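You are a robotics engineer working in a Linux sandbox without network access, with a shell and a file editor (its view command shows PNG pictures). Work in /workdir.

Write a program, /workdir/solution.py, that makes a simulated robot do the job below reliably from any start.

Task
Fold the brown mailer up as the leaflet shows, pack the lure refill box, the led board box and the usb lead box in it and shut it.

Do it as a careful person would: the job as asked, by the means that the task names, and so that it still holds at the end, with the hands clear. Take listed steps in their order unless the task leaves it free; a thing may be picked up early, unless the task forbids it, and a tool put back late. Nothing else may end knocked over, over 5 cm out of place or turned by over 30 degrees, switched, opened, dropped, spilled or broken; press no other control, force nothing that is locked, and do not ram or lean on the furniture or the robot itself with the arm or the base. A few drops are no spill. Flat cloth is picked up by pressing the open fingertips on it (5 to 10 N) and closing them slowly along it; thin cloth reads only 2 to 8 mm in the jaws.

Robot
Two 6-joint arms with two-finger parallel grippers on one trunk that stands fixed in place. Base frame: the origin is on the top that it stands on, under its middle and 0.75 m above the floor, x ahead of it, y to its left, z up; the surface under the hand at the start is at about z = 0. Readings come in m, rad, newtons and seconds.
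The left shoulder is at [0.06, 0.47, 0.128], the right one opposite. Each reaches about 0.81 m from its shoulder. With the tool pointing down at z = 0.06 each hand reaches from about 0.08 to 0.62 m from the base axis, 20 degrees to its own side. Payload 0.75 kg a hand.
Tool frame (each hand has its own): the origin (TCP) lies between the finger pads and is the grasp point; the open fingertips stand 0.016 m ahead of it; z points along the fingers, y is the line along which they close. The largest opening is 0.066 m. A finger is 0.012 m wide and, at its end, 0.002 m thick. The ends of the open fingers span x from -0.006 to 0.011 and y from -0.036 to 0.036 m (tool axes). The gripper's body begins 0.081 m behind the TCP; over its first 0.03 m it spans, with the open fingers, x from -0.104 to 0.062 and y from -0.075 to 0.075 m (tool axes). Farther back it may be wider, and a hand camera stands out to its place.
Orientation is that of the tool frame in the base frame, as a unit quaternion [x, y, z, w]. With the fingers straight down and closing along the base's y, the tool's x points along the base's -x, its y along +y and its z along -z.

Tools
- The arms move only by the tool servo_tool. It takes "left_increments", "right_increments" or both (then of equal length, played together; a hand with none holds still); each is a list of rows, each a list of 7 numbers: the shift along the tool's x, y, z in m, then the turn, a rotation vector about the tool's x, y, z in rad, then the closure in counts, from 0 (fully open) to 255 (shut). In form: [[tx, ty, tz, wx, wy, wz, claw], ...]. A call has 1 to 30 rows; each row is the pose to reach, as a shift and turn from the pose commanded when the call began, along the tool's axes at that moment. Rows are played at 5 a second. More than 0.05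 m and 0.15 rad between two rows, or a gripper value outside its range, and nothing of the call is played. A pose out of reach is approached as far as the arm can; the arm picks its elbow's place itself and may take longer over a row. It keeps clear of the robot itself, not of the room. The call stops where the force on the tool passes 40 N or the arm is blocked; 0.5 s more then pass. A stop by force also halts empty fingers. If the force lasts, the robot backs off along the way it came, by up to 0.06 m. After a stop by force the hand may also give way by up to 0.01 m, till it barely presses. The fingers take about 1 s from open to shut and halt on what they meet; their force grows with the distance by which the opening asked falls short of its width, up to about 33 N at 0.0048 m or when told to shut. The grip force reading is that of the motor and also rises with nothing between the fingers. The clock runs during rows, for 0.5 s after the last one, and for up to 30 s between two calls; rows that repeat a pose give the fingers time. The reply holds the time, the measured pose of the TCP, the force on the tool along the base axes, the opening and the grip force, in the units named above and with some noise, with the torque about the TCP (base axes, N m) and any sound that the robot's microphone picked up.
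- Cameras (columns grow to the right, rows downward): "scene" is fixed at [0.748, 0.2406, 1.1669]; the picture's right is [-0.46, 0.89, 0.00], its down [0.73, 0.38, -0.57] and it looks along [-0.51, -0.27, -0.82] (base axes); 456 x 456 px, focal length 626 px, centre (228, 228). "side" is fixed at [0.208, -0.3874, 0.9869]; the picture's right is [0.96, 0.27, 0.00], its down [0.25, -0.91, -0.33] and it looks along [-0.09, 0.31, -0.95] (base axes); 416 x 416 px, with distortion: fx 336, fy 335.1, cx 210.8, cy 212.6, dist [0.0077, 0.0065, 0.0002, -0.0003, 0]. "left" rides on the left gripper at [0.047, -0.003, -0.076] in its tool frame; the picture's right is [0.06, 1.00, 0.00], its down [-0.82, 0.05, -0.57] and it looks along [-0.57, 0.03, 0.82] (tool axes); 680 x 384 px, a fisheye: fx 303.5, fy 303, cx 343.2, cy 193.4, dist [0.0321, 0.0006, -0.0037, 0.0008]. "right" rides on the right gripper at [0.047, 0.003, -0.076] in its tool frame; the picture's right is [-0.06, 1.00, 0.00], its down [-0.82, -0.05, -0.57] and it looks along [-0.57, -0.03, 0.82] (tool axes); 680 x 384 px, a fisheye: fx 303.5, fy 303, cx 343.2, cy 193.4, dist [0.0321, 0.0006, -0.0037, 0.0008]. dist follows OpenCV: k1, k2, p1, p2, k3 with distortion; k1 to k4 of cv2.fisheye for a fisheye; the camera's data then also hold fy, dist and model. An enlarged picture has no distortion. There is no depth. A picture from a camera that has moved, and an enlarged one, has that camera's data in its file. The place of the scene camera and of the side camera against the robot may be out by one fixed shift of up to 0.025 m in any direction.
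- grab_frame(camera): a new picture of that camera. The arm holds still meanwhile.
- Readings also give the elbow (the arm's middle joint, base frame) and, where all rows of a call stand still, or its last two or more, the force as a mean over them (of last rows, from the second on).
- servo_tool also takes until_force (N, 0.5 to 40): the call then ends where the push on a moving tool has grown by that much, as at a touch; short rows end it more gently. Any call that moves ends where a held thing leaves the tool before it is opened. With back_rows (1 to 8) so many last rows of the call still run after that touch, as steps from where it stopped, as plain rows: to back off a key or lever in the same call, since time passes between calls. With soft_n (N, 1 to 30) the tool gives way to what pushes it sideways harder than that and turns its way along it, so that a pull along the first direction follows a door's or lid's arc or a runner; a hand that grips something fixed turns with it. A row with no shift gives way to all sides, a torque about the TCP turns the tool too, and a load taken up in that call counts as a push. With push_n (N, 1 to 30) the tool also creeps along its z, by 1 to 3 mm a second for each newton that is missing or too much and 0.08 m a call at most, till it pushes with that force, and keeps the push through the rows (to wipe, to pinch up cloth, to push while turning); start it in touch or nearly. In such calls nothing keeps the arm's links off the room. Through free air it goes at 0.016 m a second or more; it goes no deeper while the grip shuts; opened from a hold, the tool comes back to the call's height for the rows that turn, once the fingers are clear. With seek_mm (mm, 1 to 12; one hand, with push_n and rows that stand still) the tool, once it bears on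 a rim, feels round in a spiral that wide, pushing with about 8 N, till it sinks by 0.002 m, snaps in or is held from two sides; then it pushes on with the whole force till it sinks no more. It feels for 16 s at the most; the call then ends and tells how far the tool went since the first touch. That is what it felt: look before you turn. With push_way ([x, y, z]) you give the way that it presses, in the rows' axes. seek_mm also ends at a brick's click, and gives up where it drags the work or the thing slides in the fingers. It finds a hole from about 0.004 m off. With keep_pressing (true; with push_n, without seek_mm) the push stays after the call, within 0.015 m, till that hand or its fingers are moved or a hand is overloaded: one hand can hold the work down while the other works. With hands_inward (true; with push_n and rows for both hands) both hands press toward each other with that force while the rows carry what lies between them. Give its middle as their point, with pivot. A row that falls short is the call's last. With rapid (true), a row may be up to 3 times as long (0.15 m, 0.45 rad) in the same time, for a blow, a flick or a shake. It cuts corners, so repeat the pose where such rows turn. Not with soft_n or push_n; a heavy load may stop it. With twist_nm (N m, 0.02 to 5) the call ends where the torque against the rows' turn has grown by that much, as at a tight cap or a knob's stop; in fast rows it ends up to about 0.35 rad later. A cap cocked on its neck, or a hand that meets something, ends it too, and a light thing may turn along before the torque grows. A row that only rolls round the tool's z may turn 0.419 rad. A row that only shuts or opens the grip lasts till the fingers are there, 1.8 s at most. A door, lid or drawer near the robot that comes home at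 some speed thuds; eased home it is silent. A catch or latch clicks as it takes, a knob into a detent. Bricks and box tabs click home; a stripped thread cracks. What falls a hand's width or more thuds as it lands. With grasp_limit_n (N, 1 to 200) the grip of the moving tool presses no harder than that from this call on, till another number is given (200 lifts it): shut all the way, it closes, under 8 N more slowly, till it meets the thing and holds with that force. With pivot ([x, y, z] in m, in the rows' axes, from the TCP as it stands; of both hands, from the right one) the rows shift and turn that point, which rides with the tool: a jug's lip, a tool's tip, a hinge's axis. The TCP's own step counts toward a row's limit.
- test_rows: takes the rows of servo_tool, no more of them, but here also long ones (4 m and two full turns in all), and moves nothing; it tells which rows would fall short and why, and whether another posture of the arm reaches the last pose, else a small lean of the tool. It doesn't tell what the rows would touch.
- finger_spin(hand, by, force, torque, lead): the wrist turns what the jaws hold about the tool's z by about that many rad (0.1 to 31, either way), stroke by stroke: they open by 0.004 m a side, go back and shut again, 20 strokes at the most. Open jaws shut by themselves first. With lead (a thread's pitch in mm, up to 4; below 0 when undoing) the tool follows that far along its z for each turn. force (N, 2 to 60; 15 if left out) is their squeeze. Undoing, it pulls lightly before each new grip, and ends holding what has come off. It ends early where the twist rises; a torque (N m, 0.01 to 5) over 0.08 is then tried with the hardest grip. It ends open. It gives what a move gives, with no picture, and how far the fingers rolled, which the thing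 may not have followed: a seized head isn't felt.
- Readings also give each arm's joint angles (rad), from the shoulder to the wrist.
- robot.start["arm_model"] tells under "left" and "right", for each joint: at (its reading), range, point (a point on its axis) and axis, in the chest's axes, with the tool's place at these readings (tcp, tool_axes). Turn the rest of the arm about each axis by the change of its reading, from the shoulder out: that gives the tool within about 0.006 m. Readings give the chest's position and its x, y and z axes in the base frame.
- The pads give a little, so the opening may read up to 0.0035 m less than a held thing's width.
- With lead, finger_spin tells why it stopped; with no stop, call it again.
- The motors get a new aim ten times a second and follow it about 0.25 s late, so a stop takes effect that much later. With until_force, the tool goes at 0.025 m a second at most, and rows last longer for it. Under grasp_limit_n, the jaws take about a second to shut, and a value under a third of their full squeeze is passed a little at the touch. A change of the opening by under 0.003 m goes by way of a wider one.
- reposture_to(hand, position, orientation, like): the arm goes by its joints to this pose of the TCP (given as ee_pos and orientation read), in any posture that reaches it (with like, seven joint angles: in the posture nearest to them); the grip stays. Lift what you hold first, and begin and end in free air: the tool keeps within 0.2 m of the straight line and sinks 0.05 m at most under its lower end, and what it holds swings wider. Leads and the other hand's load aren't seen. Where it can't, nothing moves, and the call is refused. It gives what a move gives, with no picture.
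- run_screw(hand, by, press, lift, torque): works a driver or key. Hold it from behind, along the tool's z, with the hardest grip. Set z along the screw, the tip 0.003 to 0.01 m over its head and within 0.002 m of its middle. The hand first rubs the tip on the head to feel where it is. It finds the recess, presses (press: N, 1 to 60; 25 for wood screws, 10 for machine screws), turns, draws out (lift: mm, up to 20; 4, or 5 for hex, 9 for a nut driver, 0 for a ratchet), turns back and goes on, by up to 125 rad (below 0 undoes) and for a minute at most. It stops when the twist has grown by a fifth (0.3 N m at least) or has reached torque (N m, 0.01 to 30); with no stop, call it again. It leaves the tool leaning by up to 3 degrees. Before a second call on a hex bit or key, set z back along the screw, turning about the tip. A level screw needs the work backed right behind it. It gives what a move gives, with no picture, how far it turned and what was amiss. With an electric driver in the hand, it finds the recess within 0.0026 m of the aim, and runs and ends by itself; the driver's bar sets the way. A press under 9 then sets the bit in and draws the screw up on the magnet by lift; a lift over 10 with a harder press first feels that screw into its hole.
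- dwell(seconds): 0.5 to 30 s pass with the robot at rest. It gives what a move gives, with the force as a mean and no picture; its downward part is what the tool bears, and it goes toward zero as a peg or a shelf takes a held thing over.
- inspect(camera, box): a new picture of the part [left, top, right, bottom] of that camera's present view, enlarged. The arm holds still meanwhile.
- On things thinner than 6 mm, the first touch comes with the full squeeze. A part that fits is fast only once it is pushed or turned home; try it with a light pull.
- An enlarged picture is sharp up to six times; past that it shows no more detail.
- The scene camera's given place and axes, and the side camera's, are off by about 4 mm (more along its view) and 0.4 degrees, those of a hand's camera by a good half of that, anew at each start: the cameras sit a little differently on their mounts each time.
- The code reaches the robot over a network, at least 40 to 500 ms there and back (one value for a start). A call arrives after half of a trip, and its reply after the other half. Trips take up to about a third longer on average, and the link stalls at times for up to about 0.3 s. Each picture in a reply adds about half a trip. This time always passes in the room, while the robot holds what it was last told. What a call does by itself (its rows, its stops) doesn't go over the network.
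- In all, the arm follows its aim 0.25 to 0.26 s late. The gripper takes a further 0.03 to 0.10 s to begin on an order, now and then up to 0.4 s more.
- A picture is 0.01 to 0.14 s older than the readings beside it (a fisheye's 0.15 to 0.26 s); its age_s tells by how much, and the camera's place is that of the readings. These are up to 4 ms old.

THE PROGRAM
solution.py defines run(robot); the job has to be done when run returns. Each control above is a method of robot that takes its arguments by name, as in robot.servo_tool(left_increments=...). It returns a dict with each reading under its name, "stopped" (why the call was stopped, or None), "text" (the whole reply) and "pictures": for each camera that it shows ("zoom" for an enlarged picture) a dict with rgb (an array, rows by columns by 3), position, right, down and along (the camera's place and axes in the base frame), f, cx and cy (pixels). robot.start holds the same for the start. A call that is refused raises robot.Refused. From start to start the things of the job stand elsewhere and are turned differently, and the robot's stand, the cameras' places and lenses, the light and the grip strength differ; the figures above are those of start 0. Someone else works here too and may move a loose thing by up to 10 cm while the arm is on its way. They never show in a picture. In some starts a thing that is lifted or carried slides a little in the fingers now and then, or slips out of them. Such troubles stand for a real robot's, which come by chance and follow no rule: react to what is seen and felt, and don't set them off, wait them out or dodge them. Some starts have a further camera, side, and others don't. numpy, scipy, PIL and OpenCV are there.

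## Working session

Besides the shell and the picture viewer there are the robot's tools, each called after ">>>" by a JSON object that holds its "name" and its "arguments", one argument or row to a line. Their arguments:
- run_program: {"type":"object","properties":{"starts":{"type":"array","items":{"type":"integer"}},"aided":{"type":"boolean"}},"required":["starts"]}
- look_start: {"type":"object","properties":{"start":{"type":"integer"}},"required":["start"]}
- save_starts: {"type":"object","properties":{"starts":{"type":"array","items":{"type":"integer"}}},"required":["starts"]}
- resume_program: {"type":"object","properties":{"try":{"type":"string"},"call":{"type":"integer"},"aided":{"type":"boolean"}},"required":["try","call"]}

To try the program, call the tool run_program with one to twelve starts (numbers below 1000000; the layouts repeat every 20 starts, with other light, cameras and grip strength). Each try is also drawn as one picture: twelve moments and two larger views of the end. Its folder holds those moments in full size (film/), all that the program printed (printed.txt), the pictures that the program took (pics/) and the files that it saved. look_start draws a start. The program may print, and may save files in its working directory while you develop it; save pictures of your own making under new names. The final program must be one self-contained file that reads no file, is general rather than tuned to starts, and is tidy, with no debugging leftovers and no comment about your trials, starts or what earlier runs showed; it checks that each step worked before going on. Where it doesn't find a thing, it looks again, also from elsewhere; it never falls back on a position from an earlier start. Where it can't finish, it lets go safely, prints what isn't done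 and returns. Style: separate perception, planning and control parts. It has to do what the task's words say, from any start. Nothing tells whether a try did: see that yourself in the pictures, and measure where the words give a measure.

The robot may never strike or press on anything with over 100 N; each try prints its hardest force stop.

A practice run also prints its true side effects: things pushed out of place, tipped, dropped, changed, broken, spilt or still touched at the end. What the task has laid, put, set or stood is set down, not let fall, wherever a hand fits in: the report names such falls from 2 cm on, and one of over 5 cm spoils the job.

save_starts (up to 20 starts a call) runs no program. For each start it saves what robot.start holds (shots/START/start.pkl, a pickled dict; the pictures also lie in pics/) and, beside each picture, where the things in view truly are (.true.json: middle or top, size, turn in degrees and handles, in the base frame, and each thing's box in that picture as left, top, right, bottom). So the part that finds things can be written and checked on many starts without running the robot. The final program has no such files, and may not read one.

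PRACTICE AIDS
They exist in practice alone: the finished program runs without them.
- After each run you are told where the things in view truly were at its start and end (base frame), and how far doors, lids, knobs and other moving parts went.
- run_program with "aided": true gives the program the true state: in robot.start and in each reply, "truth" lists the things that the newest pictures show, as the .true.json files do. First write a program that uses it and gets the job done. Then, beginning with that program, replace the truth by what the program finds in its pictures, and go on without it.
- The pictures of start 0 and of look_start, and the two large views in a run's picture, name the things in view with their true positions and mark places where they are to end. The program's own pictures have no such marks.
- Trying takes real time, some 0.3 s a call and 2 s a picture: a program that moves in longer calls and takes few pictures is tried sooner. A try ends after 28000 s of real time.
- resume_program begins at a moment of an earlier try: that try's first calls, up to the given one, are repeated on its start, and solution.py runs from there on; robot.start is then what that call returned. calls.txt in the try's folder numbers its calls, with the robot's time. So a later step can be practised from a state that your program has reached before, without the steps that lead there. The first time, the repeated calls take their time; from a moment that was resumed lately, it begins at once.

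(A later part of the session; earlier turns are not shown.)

```bash
cd /workdir; cat src/h_job.py; cat harness.py; cat dev.py
```

```text
# ======================================================================================
# The job
# ======================================================================================

COMFORTABLE = 2.0


class Job(Bench):
    """Plans each move, plays it, and looks whether it worked."""

    def __init__(self, robot):
        super().__init__(robot)
        self.agenda = Agenda()

    def prepare(self, moves):
        """One of the moves and a plan for it; where all are awkward or impossible, the mailer is slid first."""
        for slid in range(6):
            best, steps = None, []
            for move in moves:
                steps.append(move.step(self.shape))
                plan = steps[-1].choose(self.chains, self.room, self.mailer.place)
                if plan and plan.cost < COMFORTABLE + 0.5 * slid:
                    return move, plan
                if plan and (best is None or plan.cost < best[1].cost):
                    best = move, plan
            if slid == 5:
                break
            slides = Slides(self.shape, self.mailer.place, self.chains, self.room)
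            way = next(filter(None, (slides.toward(step, best[1].cost - 0.4 if best else np.inf) for step in steps)), None)
            if way is None:
                break
            self.slide(*way)
        if best is None:
            raise Trouble(f"the arms cannot get at the mailer to {' '.join(map(str, moves[0].name))}")
        return best

    def hover(self, *choices):
        """Bring the hands to where their strokes begin and look; tells whether the mailer is still as planned for."""
        planned = self.mailer
        goals = {choice.side: (choice.joints[0], choice.strokes.openings[0]) for choice in choices}
        self.park(*(SHOULDERS.keys() - goals.keys()))
        if not self.travel(goals, (25,)):
            self.park(*goals)
            if not self.travel(goals):
                self.observe()
                return False
        eyes = [OTHER[side] if self.arms[side].loaded else side for side in goals]
        if not self.glance(eyes) and not self.glance([*eyes, *self.fixed]):
            self.observe()
            if planned.offset(self.mailer) > 12 or not self.travel(goals):
                return False
        return planned.offset(self.mailer) < 12

    def play(self, choice, *legs, stride=9.0, **options):
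        keys = choice.keys(self.mailer.place, *legs)
        return not keys or self.driver.follow(choice.side, keys, stride, **options)

    def take(self, choice):
        """From hovering to the first touch and the grip; a pinch has to feel the card."""
        arm = self.arms[choice.side]
        return (self.play(choice, "hover", "near", hold=1) and self.play(choice, "set")
                and self.play(choice, "grip", hold=1, grasp_limit_n=choice.strokes.grip[0])
                and (arm.grip != CARD or 0.3 < arm.opening < 8))

    def let_go(self, choice):
        self.play(choice, "back", "open", "leave")

    def slide(self, grip, places):
        """Take hold of the mailer and slide it through the places."""
        if not self.hover(grip):
            return
        arm = self.arms[grip.side]
        if self.take(grip):
            keys = [grip.keys(pose(p=Z) @ place, "grip")[0] for place in places]
            self.driver.follow(grip.side, keys, 16)
            reached = places[np.argmin([np.abs(difference(key.tool, arm.tool)) @ vec(1, 1, 1, 100, 100, 100) for key in keys])]
            self.mailer = self.mailer.moved(reached)
            self.seen = self.seen.moved(blend(reached, places[0], 0.4 * arm.push.any()))
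        self.let_go(grip)
        self.check([grip.side], "front")

    def check(self, sides, crease):
        if not self.glance([*sides, "scene"], crease):
            self.observe(crease)

    def stroke(self, work, hold):
        """Play a stroke, with the other hand holding the mailer if need be; tells whether nothing stopped it."""
        strokes = work.strokes
        if hold and not self.take(hold):
            return False
        taken = (not hold or self.play(hold, "rock", stride=6, hold=2)) and self.take(work)
        held = not hold or self.play(hold, "down", stride=6)
        if not (taken and held and self.play(work, "fold", hold=2, grasp_limit_n=strokes.grip[1])):
            return False
        if work.keys(self.mailer.place, "finish"):
            self.let_go(hold)
            self.mailer, hold = Mailer(self.mailer.place, strokes.shape_after("fold").folds), self.park(hold.side)
            if not self.play(work, "finish", stride=6, hold=4):
                return False
        if strokes.wait:
            self.robot.dwell(seconds=strokes.wait)
        self.let_go(work)
        if hold:
            self.let_go(hold)
        return True

    def carry_out(self, moves):
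        """Make one of the moves and measure what came of it; gives the move."""
        for _ in range(4):
            move, (_, work, hold) = self.prepare(moves)
            choices = [work] if hold is None else [hold, work]
            if not self.hover(*choices):
                continue
            if not self.stroke(work, hold):
                for choice in choices[::-1]:
                    self.back_off(choice.side, min(self.arms[choice.side].opening + 10, OPEN))
            self.mailer = Mailer(self.mailer.place, work.strokes.shape_after("leave").folds)
            self.check([choice.side for choice in choices], move.crease)
            return move
        raise Trouble("the hands cannot get to the mailer")

    def work_off(self, due):
        """Make moves till none is due."""
        while moves := due(self.shape):
            if self.agenda.tries[moves[0].name] >= 9:
                raise Trouble(f"it does not work to {' '.join(map(str, moves[0].name))}")
            self.agenda.tries[self.carry_out(moves).name] += 1

    # ---- Packing ----

    def fetch(self, parcel, pick, planned):
        """Look at the box once more from above and lift it; gives where it stood, or None if it is not in the hand."""
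        side, arm = pick.side, self.arms[pick.side]
        self.park(OTHER[side])
        if not self.travel({side: (pick.joints[0], OPEN)}):
            return None
        found = find_parcel([self.shoot(side)], parcel, planned, 24, self.support)
        place = min((found.place, found.place @ planar(0, 0, np.pi)), key=lambda place: np.abs(place - planned).sum())
        if found.score < SPOTTED or joint_room(arm.chain.joints(pick.keys(place, "set")[0].tool)) < -0.05:
            return None
        self.driver.follow(side, pick.keys(place, "hover", "near"), hold=1)
        if self.driver.follow(side, pick.keys(place, "set"), 8, hold=1):
            self.driver.follow(side, pick.keys(place, "grip"), hold=3, grasp_limit_n=pick.strokes.grip[0])
            arm.loaded = abs(arm.opening + 1.5 - parcel.size[0]) < 8
        if not arm.loaded:
            self.back_off(side, OPEN)
            return None
        self.driver.follow(side, pick.keys(place, "leave"))
        return place

    def set_down(self, side, down, opened):
        self.driver.follow(side, down, 8, hold=1)
        self.arms[side].loaded = False
        self.driver.follow(side, opened, 14)

    def put_back(self, pick, place):
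        if self.travel({pick.side: (pick.joints[0], OPEN)}):
            self.set_down(pick.side, pick.keys(place, "grip"), pick.keys(place, "set") + pick.keys(place, "hover"))

    def stow(self, step):
        """Carry the box that is in the hand to the mailer and set it down in it; tells whether that could be done."""
        for _ in range(3):
            plan = step.choose(self.chains, self.room, self.mailer.place)
            if plan and self.hover(plan.work):
                put, place = plan.work, self.mailer.place
                self.set_down(put.side, put.keys(place, "hover", "near", "set"), put.keys(place, "open", "leave"))
                return True
        return False

    def pack(self, parcel):
        """Put a box into the mailer, on top of those that are there."""
        near = self.room.board
        for _ in range(6):
            near = self.locate(parcel, near)
            if self.is_inside(near):
                return
            pick, near, step = packing(self.shape, parcel, self.level, near, self.chains, self.room)
            self.prepare([Move(("pack", parcel.name), None, lambda shape: step)])
            try:
                place = self.fetch(parcel, pick, near)
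                if place is not None:
                    if self.stow(step):
                        self.level += parcel.size[2]
                        return
                    self.put_back(pick, place)
            except Slipped:
                near = self.arms[pick.side].tool
                self.back_off(pick.side, OPEN)
        raise Trouble(f"the {parcel.name} cannot be packed")
"""dev harness: from harness import *; b=begin(robot[,run,n]); mark(b,name)"""
import os
os.environ.setdefault('OMP_NUM_THREADS','1')
from dev import *
import dev,builtins,time,traceback
def log(*a):
    with open('out.txt','a') as f: builtins.print(*a,file=f)
dev.print=log
def short(n): return ''.join(w[0] for w in n.split()).upper()
def self_heard(r): return {k:v for k,v in r.items() if 'sound' in k or 'hear' in k or 'micro' in k}
class Spy:
    def __init__(s,robot,n=0):
        s.robot=robot; s.start=robot.start; s.Refused=robot.Refused; s.n=n; s.truth={}; s.see(robot.start); s.t=robot.start.get('time',0); s.verbose=True
    def see(s,r):
        for t in s.truth.values(): t['old']=True
        for t in r.get('truth',[]): s.truth[t['name'].replace('brown mailer ','')]=dict(t,n=s.n)
    def __getattr__(s,name):
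        def f(**k):
            s.n+=1; r=s.last=getattr(s.robot,name)(**k); s.see(r); s.t=r.get('time',s.t)
            if name in('servo_tool','dwell'):
                ex=[l for l in r['text'].split('\n') if not l.startswith(('time','left_','right_','chest','left joints','right joints','stops so far'))]
                if self_heard(r): log('   HEARD',s.n,self_heard(r))
                if ex: log('   TEXT',s.n,[e[:170] for e in ex])
            return r
        return f
    def angles(s):
        if 'brown mailer' not in s.truth: return ''
        m=s.truth['brown mailer']
        return '| '+' '.join(f"{short(n)}={t['now']:.0f}{'?' if t.get('n',0)<s.n-3 else ''}" for n,t in sorted(s.truth.items()) if 'now' in t and abs(t['now'])>1.5)+f" | {[round(1000*c) for c in m['centre']]} {m['yaw']:.0f} t{m['tilt']}"
def mark(b,name):
    r=b.robot; b.robot=b.driver.robot=None
    os.makedirs('st',exist_ok=True); pickle.dump((b,r.truth),open(f'st/{r.n}.pkl','wb')); b.robot=b.driver.robot=r
    log(f'== {name} call {r.n} t={r.t:.0f} cpu={time.process_time():.0f}',r.angles())
def begin(robot,run=None,n=0,cls=None):
    r=Spy(robot,n)
    if run is None: return (cls or Bench)(r)
    b,tr=pickle.load(open(glob.glob(f'/workdir/runs/{run}*/st/{n}.pkl')[0],'rb')); r.truth={**tr,**r.truth}
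    b.robot=b.driver.robot=r
    if cls: b.__class__=cls
    return b
def keep(b,v,name,m=None,k=1):
    cv2.imwrite(name+'.png',overlay(v,m,k) if m else v.rgb[:,:,::-1].astype(np.uint8)); pickle.dump((v,b.mailer,dict(b.robot.truth)),open(name+'.pkl','wb'))
def snap(b,name,cam='scene',at=(0,20,40),r=190):
    v=b.shoot(cam,apply(b.mailer.place,at),r); keep(b,v,name); return v
def show(b,side,tag='',finger=0):
    a=b.arms[side]; M=b.mailer.place; T=a.tool
    log(f'[{b.robot.n}] {tag} {side[0]} tip',apply(inverse(M)@T,(0,finger*a.opening/2,TIP)).round(1),'err',(M[:3,:3].T@(T[:3,3]-a.chain.tool(a.wanted)[:3,3])).round(1),'F',(M[:3,:3].T@a.force).round(0),'op',round(a.opening,1))
def plan(b,strokes,holds=None):
    t=time.process_time(); strokes=list(strokes); holds=list(holds) if holds else None
    r=choose(strokes,holds,b.chains,b.room,b.mailer.place)
    if r is None: log('NO PLAN',[len(reachable(strokes,c,b.mailer.place)) for c in b.chains.values()],sum(bool(s.sound) for s in strokes)); raise Trouble('no plan')
    for c in r:
        if c: log('  plan',c.side,round(c.cost,2),c.stroke.notes,round(time.process_time()-t,1))
    return r
def stepwise(b,c,cuts,tag='',finger=0,stride=10.):
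    keys=c.stroke.placed(b.mailer.place); b.travel(c.side,c.joints[0],keys[0].opening); i=1
    for j in list(cuts)+[len(keys)]:
        ok=b.driver.follow(c.side,keys[i:j],stride); show(b,c.side,f'{tag}{j-1}',finger); i=j
        if not ok: return False
    return True
LONG={'front':'front wall','back':'back wall','lid':'lid','tuck':'tuck flap','front ear':'front ear','back ear':'back ear','wing':'lid wing','outer':'outer wall','top':'wall top','inner':'inner wall'}
def tname(n): return LONG[n] if isinstance(n,str) else ('left ','right ')[n[1]>0]+LONG[n[0]]
def true_folds(b):
    for c in b.fixed: b.robot.grab_frame(camera=c)
    b.mailer=b.mailer.folded({n:rad(b.robot.truth[tname(n)]['now']) for n in CREASES if tname(n) in b.robot.truth}); log('  truth',b.robot.angles())
import glob,os,pickle,json,sys
for _f in sorted(glob.glob('/workdir/src/*.py')): exec(compile(open(_f).read(),_f,'exec'))
np.set_printoptions(precision=2,suppress=True,linewidth=200)
def sheet(ims,out='/workdir/my/g.png',n=2,H=None):
    H=H or max(i.shape[0] for i in ims)
    ims=[cv2.resize(i,(int(i.shape[1]*H/i.shape[0]),H),interpolation=cv2.INTER_AREA) if i.shape[0]!=H else i for i in ims]
    rows=[np.hstack(ims[i:i+n]) for i in range(0,len(ims),n)]; W=max(r.shape[1] for r in rows)
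    cv2.imwrite(out,np.vstack([np.pad(r,((0,0),(0,W-r.shape[1]),(0,0))) for r in rows]))
def overlay(v,m,k=1,text=''):
    im=cv2.resize(v.rgb[:,:,::-1].astype(np.uint8),None,fx=k,fy=k,interpolation=cv2.INTER_CUBIC)
    us=cv2.resize(v.usable,None,fx=k,fy=k,interpolation=cv2.INTER_NEAREST)==0; im[us,0]=np.minimum(im[us,0],195)+60
    for u in outline_in(v,m.frames())[2]: cv2.circle(im,tuple((((u+.5)*k-.5)*8).astype(int)),9,(0,0,255),-1,cv2.LINE_AA,3)
    cv2.putText(im,text,(4,16),0,0.5,(0,255,255),1)
    return im
def truth_of(s):
    D={}
    for c in('scene','side','left','right'):
        T=json.load(open(f'/workdir/shots/{s}/pics/000_{c}.true.json'))
        for t in (T if isinstance(T,list) else T['things']): D[t['name']]=t
    return D
def tpose(t): return planar(1000*t['centre'][0],1000*t['centre'][1],rad(t['yaw']))
def xyt(T): return vec(T[0,3],T[1,3],np.degrees(heading(T))).round(1)
def wire(im,v,T,pts,col,k=1):
    P=apply(T,pts); P=np.concatenate([np.linspace(a,b,8) for a,b in zip(P,np.roll(P,-1,0))])
    cv2.polylines(im,[(((v.project(P)+.5)*k-.5)*8).clip(-2e4,2e4).astype(np.int32)],True,col,1,cv2.LINE_AA,3)
```

```bash
cd /workdir; cat src/g_bench.py src/f_control.py
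```

```text
RAISED = vec(0, -0.6, 1.6, 0, 2.05, 0)
CREDIBLE, SPOTTED = 0.7, 0.4


class Bench:
    """Moves the arms about safely and looks at things; holds what is known of the scene.

    mailer is the mailer as it should be now, and seen as it was last measured; level is how high it is filled.
    """

    def __init__(self, robot):
        self.robot, self.driver = robot, Driver(robot)
        self.arms = self.driver.arms
        self.calibration, self.room, self.mailer, self.seen = Calibration(), None, None, None
        self.firsts = {name: View(picture, name, self.arms[name].read_q if name in SHOULDERS else None)
                       for name, picture in robot.start["pictures"].items()}
        self.fixed = [name for name in self.firsts if name not in SHOULDERS]
        self.first_hands = [arm.tool[:3, 3] for arm in self.arms.values()]
        self.level = CARD
        self.rng = np.random.default_rng(1)

    @property
    def chains(self):
        return {side: arm.chain for side, arm in self.arms.items()}

    @property
    def shape(self):
        return Shape(self.mailer.folds)

    @property
    def card(self):
        return card_points(self.mailer.frames())

    # ---- Travelling ----

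    def surroundings(self, side, other_at=None):
        other = self.arms[OTHER[side]]
        q, opening = other_at or (other.q, other.opening)
        return Surroundings(self.arms[side].chain, self.room, self.card, Body(other.chain, q[None], opening))

    def routes(self, goals, order, clearance):
        """Waypoints for the arms if they go to their goals (posture and opening) in this order, or None."""
        ways = {}
        for side in order:
            arm, (goal, opening) = self.arms[side], goals[side]
            around = self.surroundings(side, goals[OTHER[side]] if ways else None)
            ways[side] = around.route(arm.wanted, goal, (arm.grip, opening), clearance + 22 * arm.loaded)
            if ways[side] is None:
                return None
        return ways

    def travel(self, goals, clearances=(25, 8)):
        """Bring one arm or both to their goals; tells whether there was a way."""
        options = itertools.product(clearances, itertools.permutations(goals))
        ways = next(filter(None, (self.routes(goals, order, clearance) for clearance, order in options)), None)
        for side, waypoints in (ways or {}).items():
            if not self.driver.swing(side, waypoints, goals[side][1]):
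                self.back_off(side)
                return False
        return ways is not None

    def back_off(self, side, opening=None):
        """Draw a hand back along its fingers and a little up."""
        arm = self.arms[side]
        tool, opening = arm.tool, arm.opening if opening is None else opening
        drawn = nudged(tool, vec(*(10 * Z - 45 * tool[:3, 2]), 0, 0, 0))
        self.driver.follow(side, [Key(tool, opening), Key(drawn if joint_room(arm.chain.joints(drawn)) > -0.1 else tool, opening)])

    def parked(self, side):
        """The arm drawn up high, out of the scene camera's way and with its own camera toward the mailer."""
        chain, middle = self.arms[side].chain, self.mailer.place[:3, 3]
        way, swerves = middle - SHOULDERS[side], vec(0, -0.5, 0.5, -1, 1)
        q = RAISED + np.outer(np.clip(np.arctan2(way[1], way[0]) + swerves, -2.1, 2.1), np.eye(6)[0])
        way = middle - chain.tool(q)[:, :3, 3]
        q[:, 5] = wrap(q[:, 0] - np.arctan2(way[:, 1], way[:, 0]))
        eye = self.calibration.camera(self.firsts["scene"])[:3, 3]
        balls = np.concatenate([chain.spheres(q), (chain.tool(q) @ vec((0, 0, -40, 1), (0, 0, -120, 1)).T)[:, :3].swapaxes(1, 2)], 1) - eye
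        misses = np.linalg.norm(np.cross(balls[:, :, None], unit(self.card[::25] - eye)), axis=-1)
        return q[np.argmin(np.mean(misses.min(1) < 75, 1) + 0.06 * np.abs(swerves))]

    def is_parked(self, side):
        arm = self.arms[side]
        return np.abs(arm.wanted - self.parked(side)).max() < 0.3 and arm.grip == OPEN

    def park(self, *sides):
        for _ in range(3):
            goals = {side: (self.parked(side), OPEN) for side in sides if not self.is_parked(side)}
            if not goals or self.travel(goals):
                return
            for side in goals:
                self.back_off(side)
        raise Trouble("an arm finds no way out")

    # ---- Looking ----

    def pixels(self, source, points):
        """Where the points would now lie in a camera's whole picture, and that picture's size."""
        whole = self.firsts[source]
        camera = whole.pose
        if source in SHOULDERS:
            camera = self.arms[source].tool @ inverse(Chain(source).tool(whole.read_q)) @ whole.read_pose
        return whole.project(points, camera), vec(*whole.size)

    def shoot(self, source, points=None):
        """A view from a camera; enlarged round the points, if any are given and they leave room for that."""
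        pixels, size = self.pixels(source, np.zeros((1, 3)) if points is None else points)
        low, high = pixels.min(0), pixels.max(0)
        half = max(0.56 * (high - low).max(), 40)
        if points is None or half > 0.55 * size.min():
            picture = self.robot.grab_frame(camera=source)["pictures"][source]
        else:
            half = min(half, size.min() / 2)
            middle = np.clip((low + high) / 2, half, size - half)
            box = [int(v) for v in (*(middle - half), *(middle + half))]
            picture = self.robot.inspect(camera=source, box=box)["pictures"]["zoom"]
        view = View(picture, source, self.arms[source].read_q if source in SHOULDERS else None)
        view.pose = self.calibration.camera(view)
        view.hide_robot([(arm.chain, arm.q, arm.opening, arm.loaded) for arm in self.arms.values()], source)
        return view

    def glance(self, sources, *creases):
        """Measure the mailer with these cameras as the arms stand; tells whether it and the creases were made out."""
        sight = measure([self.shoot(source, self.card) for source in sources], self.mailer, self.seen)
        if sight.share < CREDIBLE or sight.doubtful(creases):
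            return False
        self.mailer = self.seen = sight.mailer
        return True

    def observe(self, *creases):
        """Measure the mailer with the arms out of the way, and from elsewhere till the creases are certain."""
        self.park(*SHOULDERS)
        views = [self.shoot(source, self.card) for source in ("scene", *SHOULDERS)]
        for attempt in range(5):
            sight = measure(views, self.mailer, self.seen)
            if sight.share < CREDIBLE:
                found = relocate(views, self.mailer)
                sight = max(sight, measure(views, found, self.seen.moved(found.place)), key=lambda sight: sight.share)
            if sight.share >= CREDIBLE:
                self.mailer = sight.mailer
                if not sight.doubtful(creases) or attempt >= 2:
                    self.seen = self.mailer
                    return
            points = self.card[CARD_PANELS == NAMES.index((sight.doubtful(creases) or ["floor"])[0])]
            views.append(self.peer(points, [view.pose[:3, 3] for view in views], self.card))
        raise Trouble("the mailer cannot be made out")

    def peer(self, points, eyes, framed):
        """A hand camera's view of the points, from a free place that shows them and is far from the eyes used so far."""
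        options = []
        for side, chain in self.chains.items():
            q = viewpoints(chain, points.mean(0), (260, 380), (0, 60), 300, self.rng)[:25]
            for posture in q[self.surroundings(side).gaps(q, OPEN) > 50] if len(q) else ():
                eye = apply(chain.tool(posture), CAMERA_AT)
                shown = np.mean(first_hit(self.mailer.frames(), eye, points)[1] > 0.98)
                options.append((shown * min(cdist([eye], eyes).min(), 250), side, posture))
        for _, side, posture in sorted(options, key=lambda option: -option[0])[:4]:
            if self.travel({side: (posture, OPEN)}, (25,)):
                view = self.shoot(side, framed)
                self.park(side)
                return view
        raise Trouble("no hand can get a better look")

    def is_inside(self, places):
        return box_gap(apply(inverse(self.mailer.place), places[..., :3, 3])[..., :2], vec(OUTER_X, BACK_Y)) < 0

    def support(self, places):
        """The height of what a small box would stand on at these places."""
        on_board = box_gap(apply(inverse(self.room.board), places[..., :3, 3])[..., :2], BOARD_SIZE[:2] / 2) < 0
        return np.where(self.is_inside(places), self.level, BOARD_SIZE[2] * on_board)

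    def locate(self, parcel, near):
        """The place of a small box; the search widens round a pose, with ever more views."""
        region = near[:3, 3] * vec(1, 1, 0) + rim_spots(vec(130, 130), 0, 20, 3)
        views = [self.shoot(source, region) for source in self.fixed]
        for attempt, reach in enumerate((130, 200, 200, 300, 300)):
            if attempt == 1:
                self.park(*SHOULDERS)
                views = [self.shoot(source) for source in self.firsts]
            elif attempt:
                views.append(self.peer(region, [view.pose[:3, 3] for view in views], None))
            found = find_parcel(views, parcel, near, reach, self.support)
            if found.score > SPOTTED:
                return found.place
        raise Trouble(f"the {parcel.name} is not to be found")

    # ---- Getting to know the scene ----

    def survey(self):
        """Draw the arms up, find blank, board and leaflet, and calibrate arms and cameras against the blank."""
        for side, arm in self.arms.items():
            self.driver.swing(side, [np.append(arm.q[0], RAISED[1:])], OPEN)
        for _ in range(3):
            views = [self.shoot(source) for source in self.fixed]
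            self.mailer = self.seen = Mailer(self.search(views, find_blank, "the mailer's blank"))
            for side in SHOULDERS:
                self.driver.swing(side, [self.parked(side)], OPEN)
                views.append(self.shoot(side))
            self.furnish(views)
            if self.calibrate():
                for view in views:
                    view.pose = self.calibration.camera(view)
                return self.furnish(views)
        raise Trouble("the cameras cannot be calibrated against the blank")

    def search(self, views, finder, what):
        """The place of a thing; while the views don't show it, the raised hands look round and add more."""
        for waist, side in [*itertools.product((0, 0.9, -0.9, 1.9, -1.9), SHOULDERS), (None, None)]:
            found = finder(views)
            if found.score > (0.6 if side else 0.4):
                return found.place
            if side:
                inward = -np.sign(SHOULDERS[side][1])
                self.driver.swing(side, [np.append(np.clip(inward + waist, -2.15, 2.15), RAISED[1:])], OPEN)
                views.append(self.shoot(side))
        raise Trouble(f"{what} is not to be found")

    def furnish(self, views):
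        board = self.search(views, functools.partial(find_board, blank=self.mailer), "the board")
        leaflet = self.search(views, functools.partial(find_leaflet, blank=self.mailer), "the leaflet")
        self.room = Room(self.mailer.place, board, leaflet, self.first_hands)

    def calibrate(self):
        """Look at the flat blank from many postures; tells whether all went well and the blank lay still."""
        def use(view):
            self.calibration.sight(view, self.mailer)
            self.mailer = self.seen = self.calibration.solve(self.mailer)
            for name, arm in self.arms.items():
                arm.chain = Chain(name, self.calibration.errors[name])

        self.calibration = Calibration()
        for source in self.fixed:
            use(self.shoot(source, self.card))
        for side, arm in self.arms.items():
            visited = []
            while self.calibration.count(side) < 7 and len(visited) < self.calibration.count(side) + 5:
                visited.append(self.fresh_viewpoint(side, visited))
                if self.travel({side: (visited[-1], OPEN)}, (25,)):
                    use(self.shoot(side))
            self.park(side)
        before = self.mailer
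        return min(map(self.calibration.count, SHOULDERS)) == 7 and self.glance(self.fixed) and before.offset(self.mailer) < 5

    def fresh_viewpoint(self, side, visited):
        """A free posture that shows the blank and differs most from the visited ones."""
        chain, around = self.arms[side].chain, self.surroundings(side)
        targets = apply(self.mailer.place, self.rng.uniform((-70, -20, 0), (70, 110, 0), (3000, 3)))
        farthest = 300 if visited else 380
        q = viewpoints(chain, targets, (farthest - 110, farthest), (0, 55), len(targets), self.rng)
        scale = vec(3, 2, 2, 1.5, 1.5, 0.7)
        novelty = cdist(q * scale, np.array(visited) * scale).min(1) if visited else -np.abs(q - self.parked(side)).sum(1)
        for candidate in q[np.argsort(-np.minimum(novelty, 2.2) - 0.2 * self.rng.random(len(q)))]:
            if around.gaps(candidate[None], OPEN)[0] > 55:
                return candidate
        raise Trouble(f"the {side} hand cannot get a look at the blank")


# ======================================================================================
# Control
# ======================================================================================

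class Slipped(Trouble):
    """What a hand carried has left it."""


Row = namedtuple("Row", "q opening force squeeze", defaults=(NO_FORCE, 0.0))


class Servo:
    """One soft arm: turns wanted joint angles into commands that allow for sag, friction and a push."""

    FRICTION = vec(4, 14, 8.5, 4, 4.5, 4.5) * 1e-3
    STIFFNESS = vec(100, 265, 227, 30, 37, 20) * 1e3
    SAG = vec(0, 42, 28, 40, 30, 0) * 1e-6

    def __init__(self, side, reading):
        self.side, self.chain = side, Chain(side)
        self.read(reading)
        self.command = pose(np.diag([-1.0, 1, -1]), self.read_pose[:3, 3])
        self.bias, self.slack, self.friction = np.zeros(6), np.zeros(6), self.FRICTION.copy()
        self.aim, self.grip, self.push, self.squeeze = self.read_q, OPEN, NO_FORCE, 0.0
        self.asked, self.loaded = OPEN, False

    def read(self, reading):
        side = self.side
        self.read_pose = pose(Rotation.from_quat(reading[side + "_orientation"]).as_matrix(),
                              1000 * np.array(reading[side + "_ee_pos"]))
        self.read_q = self.joints_for(self.read_pose)
        self.opening = 1000 * reading[side + "_opening"]
        self.force = np.array(reading.get(side + "_mean force", reading[side + "_force"]))

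    def joints_for(self, read_pose):
        return solve_joints(inverse(self.chain.nominal) @ read_pose)

    @property
    def q(self):
        return self.read_q + self.chain.zeros

    @property
    def tool(self):
        return self.chain.tool(self.q)

    @property
    def wanted(self):
        """The true joint angles that the last row asked for."""
        return self.aim + self.chain.zeros

    def droop(self, q, force=NO_FORCE):
        """How far the command must lead the joints to carry the hand, and how far to push with this force."""
        T, elbow, wrist, hinges = links(q)
        origins = np.array([0 * elbow, 0 * elbow, elbow, wrist, wrist, wrist])
        weight = np.cross(hinges, apply(T, -120 * Z) - origins)[:, 2]
        return self.SAG * weight + self.bias, np.cross(hinges, apply(T, TIP * Z) - origins) @ force / self.STIFFNESS

    def commands(self, rows):
        """The rows with the pose to command for each; rows are repeated where one step would be too long.

        A joint's friction opposes its motion or, while it stands, any change of the push.
        """
        out, before, pushed, last = [], self.aim if self.push.any() else self.read_q, self.push, self.command
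        for row in rows:
            q = row.q - self.chain.zeros
            sag, strain = self.droop(q, row.force)
            self.slack = np.clip(self.slack + (q - before + 0.4 * self.droop(q, row.force - pushed)[1]) / 0.0015, -1, 1)
            T = self.chain.nominal @ links(q + sag + strain + self.friction * self.slack)[0]
            step = difference(last, T)
            count = int(max(np.linalg.norm(step[:3]) / 47, np.linalg.norm(step[3:]) / 0.143)) + 1
            out += [(row, nudged(last, step * (i + 1) / count)) for i in range(count)]
            before, pushed, last = q, row.force, T
        return out

    def closure(self, row):
        """The gripper's count for a row. Small changes are left out, as the jaws would open to make them."""
        asked = 0 if self.loaded else float(np.clip(row.opening - row.squeeze, 0, OPEN))
        if abs(asked - self.asked) > 3.5 or asked in (0, OPEN):
            self.asked = asked
        return 255 * (1 - self.asked / OPEN)

    def lead(self):
        return wrap(self.joints_for(self.command) - self.read_q) - self.droop(self.read_q)[0]

    def learn(self, q_before):
        """After a move through free air, bring sag and friction nearer to what the joints did."""
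        miss = (self.lead() - self.friction * self.slack) * (np.abs(self.slack) > 0.99)
        miss = np.clip(miss, -0.01, 0.01) * (np.abs(self.read_q - q_before) > 0.002)
        self.bias += 0.35 * miss
        self.friction = np.clip(self.friction + 0.2 * miss * self.slack, 0.5 * self.FRICTION, 1.6 * self.FRICTION)
        self.take_up_slack()

    def take_up_slack(self):
        self.slack = np.clip(self.lead() / self.friction, -1, 1)


class Driver:
    """Plays paths on the robot and keeps its latest readings."""

    def __init__(self, robot):
        self.robot = robot
        self.arms = {side: Servo(side, robot.start) for side in SHOULDERS}
        self.heard = ""

    def note(self, reply):
        for arm in self.arms.values():
            arm.read(reply)
        return reply

    def play(self, side, rows, free=False, **options):
        """Play the rows; tells whether the arm got through all of them."""
        arm = self.arms[side]
        commands = arm.commands(rows)
        for part in np.array_split(np.arange(len(commands)), -(-len(commands) // 30)):
            (chunk, poses), q_before = zip(*(commands[i] for i in part)), arm.read_q
            steps = [inverse(arm.command) @ T for T in poses]
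            increments = [[*(T[:3, 3] / 1000).tolist(), *rotvec(T).tolist(), arm.closure(row)] for T, row in zip(steps, chunk)]
            reply = self.note(self.robot.servo_tool(**{side + "_increments": increments}, **options))
            self.heard += reply["text"]
            arm.command, arm.aim = poses[-1], chunk[-1].q - arm.chain.zeros
            arm.grip, arm.push, arm.squeeze = chunk[-1][1:]
            if cut_short := reply["stopped"] or "out of reach" in reply["text"]:
                for halted in self.arms.values() if reply["stopped"] else [arm]:
                    halted.command, halted.aim, halted.push = halted.read_pose, halted.read_q, NO_FORCE
                    halted.take_up_slack()
            if arm.loaded and ("left the tool" in reply["text"] or arm.opening < 25):
                arm.loaded = False
                raise Slipped(f"a box has slipped out of the {side} hand")
            if cut_short:
                return False
        if free:
            arm.learn(q_before)
        return True

    def swing(self, side, waypoints, opening, squeeze=0.0):
        """Move through free air, straight in joint space from waypoint to waypoint."""
        arm = self.arms[side]
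        path = joint_path([arm.wanted, *waypoints], 40, 0.13)
        rows = [Row(q, now, NO_FORCE, squeeze) for q, now in zip(path, openings_along(path, arm.grip, opening))]
        return self.play(side, rows[1:], free=True)

    def follow(self, side, keys, stride=12.0, hold=0, **options):
        """Move the tool in straight lines through the keys."""
        arm = self.arms[side]
        keys = dense([Key(arm.chain.tool(arm.wanted), arm.grip, arm.push, arm.squeeze), *keys], stride, 0.1)[1:]
        rows = [Row(arm.chain.joints(key.tool), *key[1:]) for key in keys]
        return self.play(side, rows + rows[-1:] * hold, **options)
```

```bash
cd /workdir; cat src/e_umoves.py src/b_mailer.py; cat my/a.txt | tail -20; ps aux | grep mock | head
```

```text
# ---- What is to be done next, by the leaflet's order ----

EARS = [(ear, s) for ear in ("back ear", "front ear") for s in SIDES]
WINGS = [("wing", s) for s in SIDES]
Move = namedtuple("Move", "name crease step")


def side_holds(shape, push):
    """Holds on the flat side walls, far enough back to keep the floor from tipping over its front edge."""
    return presses(shape, (-158, -145, -115, 115, 145, 158), (0, 24, 46), push, (0, 24, 36, 48))


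def front_holds(shape, places, wall, rocked=None):
    """Holds by the front wall, which is led to an angle. The mailer may first be rocked to let a finger in under it."""
    course = [("rock", rocked, NO_FORCE), ("down", shape, NO_FORCE)] if rocked else []
    return pinches(shape, "front", places, course + [("down", shape.but({"front": wall}), -8 * Z)], range(-48, 49, 12))


def lifting_front(shape, tries):
    """The fingers keep off the front wall's notch."""
    start = shape.degrees("front")
    lean, grip = (45, 25) if start > 32 else (52, (13, 16, 11)[tries % 3] if start < 6 else 16)
    return Step(scissors(shape, "front", (-62, -30, 30, 62), lean, grip))


def overfolding_front(shape, tries):
    return Step(cracks(shape, "front", (-45, 0, 45), min(146 + 4 * tries, 154)))


def lifting_lid(shape, tries, s):
    """Raise back wall and lid together by a wing's far corner, where the back wall's crease is the first to give."""
    flat = shape.degrees("back") < 15
    strokes = pushes(shape, "back", 84, ["lid", *WINGS], {0: (70, s * 118)}, (46, 52), lifted=shape.but({"back": 20}) if flat else None)
    return Step(strokes, front_holds(shape, (-60, -30, 30, 60), shape.degrees("front") - 6, shape.rocked(s, 12) if flat else None))


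def overfolding_back(shape, tries, s):
    """The fingers take the lid by a wing and then move to its root, so that its own crease holds."""
    spots = {65: (70, s * 118), 115: (22, s * 62)}
    return Step(pushes(shape, "back", min(147 + 2 * tries, 151), ["lid", *WINGS], spots, (38, 48, 58, 68), 10), side_holds(shape, 16))


def folding_ear(shape, tries, name):
    """Push an ear well in; the side wall does the rest as it rises. A back ear has to be reached round the lid's wing."""
    ear, s = name
    if ear == "front ear":
        strokes = pushes(shape, name, min(135 + 8 * tries, 155), [name], {0: (38, s * (BACK_Y + 24))}, (12, 26, 40, 54))
    else:
        strokes = pushes(shape, name, min(128 + 6 * tries, 137), [name], {0: (44, -s * (BACK_Y + 39))}, (36, 43, 50, 58))
    return Step(strokes, presses(shape, -s * vec(0, 60, 120), (-25, 25), 16))


def rolling(shape, tries, s):
    inner, places = ("inner", s), s * vec(30, 45, 60)
    if shape.at(inner, PANELS[inner].length, 0)[2] > 32:
        return Step(rolls(shape, s), front_holds(shape, places, 90))
    lifted = shape.but({("outer", s): 14, ("top", s): 6, inner: 6})
    return Step(rolls(shape, s, lifted), front_holds(shape, places, 90, shape.rocked(s, 11 if is_rolled(shape, -s) else 8.5)))


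def folding_wing(shape, tries, s):
    return Step(clasps(shape, s, min(160 + 5 * tries, 170)), front_holds(shape, (-60, -46, 46, 60), 90))


def folding_tuck(shape, tries):
    """The flap is folded only so far that it springs back against the front wall, which keeps the lid shut."""
    angle = 90 + 10 * tries
    course = [("fold", led, NO_FORCE) for led in shape.toward({"tuck": angle}, 7)[1:]]
    course += [("back", led, NO_FORCE) for led in shape.but({"tuck": angle}).toward({"tuck": settled(angle)}, 4)[1:]]
    holds = presses(shape, (-89, 89), (0, 18), 14, (36, 48, 60), level=WALL + CARD)
    return Step(pinches(shape, "tuck", (-40, 0, 40), course, range(-60, 61, 15)), holds)


def closing(shape, tries):
    return Step(closes(shape, min(5 * tries, 10)), backstops(shape) if lid_angle(shape) < TUCKED else None)


def packing(shape, parcel, level, place, chains, room):
    """The most comfortable way to lift the box at this place, that place (which may be turned about), and the step to stow it."""
    trial = stows(shape, parcel, level, GRASPS)
    strokes = picks(parcel, GRASPS[[trial.sound(i) for i in range(len(GRASPS))]])
    options = [(pick, turned) for turned in (place, place @ planar(0, 0, np.pi))
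               for chain in chains.values() for pick in Step.playable(strokes, chain, turned)]
    for pick, turned in sorted(options, key=lambda option: option[0].cost):
        chain = chains[pick.side]
        if room.arm_gap(chain, chain.joints(pose(p=35 * Z) @ turned @ strokes.tools[pick.index]), OPEN).min() > 0:
            return pick, turned, Stowing(stows(shape, parcel, level, strokes.ways[[pick.index]]), pick.side, place)
    raise Trouble(f"the {parcel.name} is out of reach")


def bend(shape, s):
    return shape.degrees(("top", s)) + shape.degrees(("inner", s))


def is_rolled(shape, s):
    return shape.degrees(("outer", s)) > 80 and bend(shape, s) > 165


class Agenda:
    """Tells which moves are due for a shape. A crease that has been tried is let off with a little less each time."""

    def __init__(self):
        self.tries = Counter()

    def short(self, shape, crease, name, degrees, leeway=1.5):
        return shape.degrees(crease) < degrees - leeway * self.tries[name, crease]

    def move(self, name, crease, step, *more):
        return Move((name, crease), crease, lambda shape: step(shape, self.tries[name, crease], *more))

    def walls(self, shape):
        """The moves of which one is due for the four walls to stand; none when they do."""
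        short, move = functools.partial(self.short, shape), self.move
        if all(shape.degrees(ear) < 45 for ear in EARS):
            if short("front", "lift", 58):
                return [move("lift", "front", lifting_front)]
            if short("front", "overfold", 84, 8):
                return [move("overfold", "front", overfolding_front)]
            if short("back", "lift", 28):
                return [move("lift", "back", lifting_lid, s) for s in SIDES]
            if short("back", "overfold", 84, 6):
                return [move("overfold", "back", overfolding_back, s) for s in SIDES]
        open_sides = [s for s in SIDES if not is_rolled(shape, s)]
        loose = [ear for ear in EARS if ear[1] in open_sides and short(ear, "fold", 62)]
        if loose:
            return [move("fold", ear, folding_ear, ear) for ear in loose if ear[0] == "back ear" or ("back ear", ear[1]) not in loose]
        return [move("roll", ("inner", s), rolling, s) for s in open_sides]

    def lid(self, shape):
        """The moves of which one is due for the lid to be shut with wings and flap inside; none when it is."""
        if lid_angle(shape) >= 86:
            return []
        if lid_angle(shape) < 35:
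            loose = [wing for wing in WINGS if self.short(shape, wing, "fold", 88)]
            if loose:
                return [self.move("fold", wing, folding_wing, wing[1]) for wing in loose]
            if self.short(shape, "tuck", "fold", 30):
                return [self.move("fold", "tuck", folding_tuck)]
        return [self.move("close", "lid", closing)]


# ======================================================================================
# The mailer: a tree of stiff panels joined by creases
# ======================================================================================
# Mailer frame: origin under the middle of the floor, x to the right, y toward the lid.

CARD = 3.0
FRONT_Y, BACK_Y, LID_Y, TUCK_Y, TUCK_END = -56.5, 56.5, 119.5, 229.1, 285.4
OUTER_X, TOP_X, INNER_X, INNER_END = 93.3, 156.5, 163.2, 223.7
EAR_X, EAR_END, WING_X, WING_END = 90.0, 142.0, 82.0, 135.8
WALL = 63.0
SIDES = (-1, 1)


class Panel(Polygon):
    """A convex piece of card, given where it lies in the flat blank."""

    def __init__(self, parent, hinge, outward, outline):
        super().__init__(outline)
        self.parent = parent
        self.hinge = vec(*hinge, CARD / 2)
        self.outward = vec(*outward, 0)
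        self.axis = np.cross(self.outward, Z)
        self.length = np.max((self.outline - hinge) @ outward)


def make_panels():
    def both_x(half):
        return half + [(-x, y) for x, y in half[::-1]]

    def both_y(half):
        return half + [(x, -y) for x, y in half[::-1]]

    panels = {
        "floor": Panel(None, (0, 0), (0, 1), both_x([(OUTER_X, FRONT_Y), (OUTER_X, BACK_Y)])),
        "front": Panel("floor", (0, FRONT_Y), (0, -1), both_x([(EAR_X, FRONT_Y), (EAR_X, FRONT_Y - WALL)])),
        "back": Panel("floor", (0, BACK_Y), (0, 1), both_x([(EAR_X, BACK_Y), (EAR_X, LID_Y)])),
        "lid": Panel("back", (0, LID_Y), (0, 1), both_x([(WING_X, LID_Y), (WING_X, TUCK_Y)])),
        "tuck": Panel("lid", (0, TUCK_Y), (0, 1), both_x(
            [(77.2, TUCK_Y), (77.2, 263.5), (75.5, 272), (70.7, 279), (63.5, 283.7), (55, TUCK_END)])),
    }
    ear = [(EAR_X, 60.3), (138, 60.3), (EAR_END, 64), (EAR_END, 101.5), (117.5, 115.5), (EAR_X, 117.3)]
    wing = [(WING_X, 122), (90, 123), (98, 126.5), (109, 134), (118, 143), (127, 154), (WING_END, 168),
            (WING_END, 203), (WING_X, 221.5)]
    for s in SIDES:
        def add(name, parent, x, outline):
            panels[name, s] = Panel(parent, (s * x, 0), (s, 0), [(s * u, v) for u, v in outline])

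        add("front ear", "front", EAR_X, [(x, -y) for x, y in ear])
        add("back ear", "back", EAR_X, ear)
        add("wing", "lid", WING_X, wing)
        add("outer", "floor", OUTER_X, both_y([(OUTER_X, 57.5), (TOP_X, 57.5)]))
        add("top", ("outer", s), TOP_X, both_y([(TOP_X, 53.7), (INNER_X, 53.7)]))
        add("inner", ("top", s), INNER_X, both_y([(INNER_X, 53.7), (INNER_END, 50.7)]))
    return panels


PANELS = make_panels()
NAMES = list(PANELS)
CREASES = NAMES[1:]


class Mailer:
    """Where the mailer stands and how far each crease is folded."""

    def __init__(self, place, folds=None):
        self.place = place
        self.folds = dict(folds or dict.fromkeys(CREASES, 0.0))

    def folded(self, changes):
        return Mailer(self.place, {**self.folds, **changes})

    def moved(self, place):
        return Mailer(place, self.folds)

    def offset(self, other):
        """About how far the other stands from this one, at the floor's corners."""
        step = difference(self.place, other.place)
        return np.linalg.norm(step[:3]) + 100 * np.linalg.norm(step[3:])

    def frames(self):
        """For each panel, the motion from the flat blank to where it is now."""
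        frames = {"floor": self.place}
        for name in CREASES:
            panel = PANELS[name]
            frames[name] = frames[panel.parent] @ about(panel.hinge, panel.axis, self.folds[name])
        return frames
0 ok [ 286. -109.   93.] slides 7 sim 710 cpu 36 0.8 0.8 0.9 0.4 0.4 1.0 1.3 0.8 0.6 0.6 1.0 1.1 |4| 0.2 0.0 0.0 |5| 0.1 1.2 0.9 0.7
1 ok [  71. -204.  -39.] slides 8 sim 690 cpu 41 0.4 1.4 1.2 0.4 0.2 0.7 0.9 0.8 1.0 0.3 0.8 0.1 |5| 0.6 0.0 0.0 |5| 0.1 0.1 0.9 1.1
2 ok [391. 108. 110.] slides 8 sim 684 cpu 44 0.0 0.0 0.0 0.0 0.2 0.7 1.7 0.5 0.7 0.3 0.9 0.1 |5| 0.0 0.0 0.0 |6| 1.9 0.1 0.9 0.3
3 ok [310.  24.  68.] slides 10 sim 725 cpu 53 1.0 1.0 0.3 0.1 0.9 0.7 1.2 0.5 0.7 1.1 1.6 0.8 |6| 0.1 0.1 0.0 |6| 0.1 0.1 0.7 0.6
4 ok [ 369. -110.   72.] slides 6 sim 651 cpu 41 0.3 0.4 0.4 0.4 0.2 0.6 1.7 0.9 0.7 0.9 1.5 0.5 |4| 1.1 1.1 1.1 |4| 0.2 0.1 0.7 0.2
5 ok [ 191.   17. -119.] slides 11 sim 784 cpu 55 0.0 0.5 0.5 0.0 0.4 0.8 0.5 0.4 0.7 0.9 0.2 1.1 |7| 0.0 0.0 0.0 |8| 0.1 0.1 0.8 1.9
6 ok [ 203. -206.  -28.] slides 8 sim 737 cpu 28 0.0 0.8 0.8 0.1 0.2 0.9 0.4 0.4 0.7 0.9 0.2 1.1 |5| 0.0 0.0 0.0 |6| 0.2 0.1 0.9 1.4
agent     3738  0.0  0.0   4320  2636 ?        S    02:09   0:00 grep mock
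```

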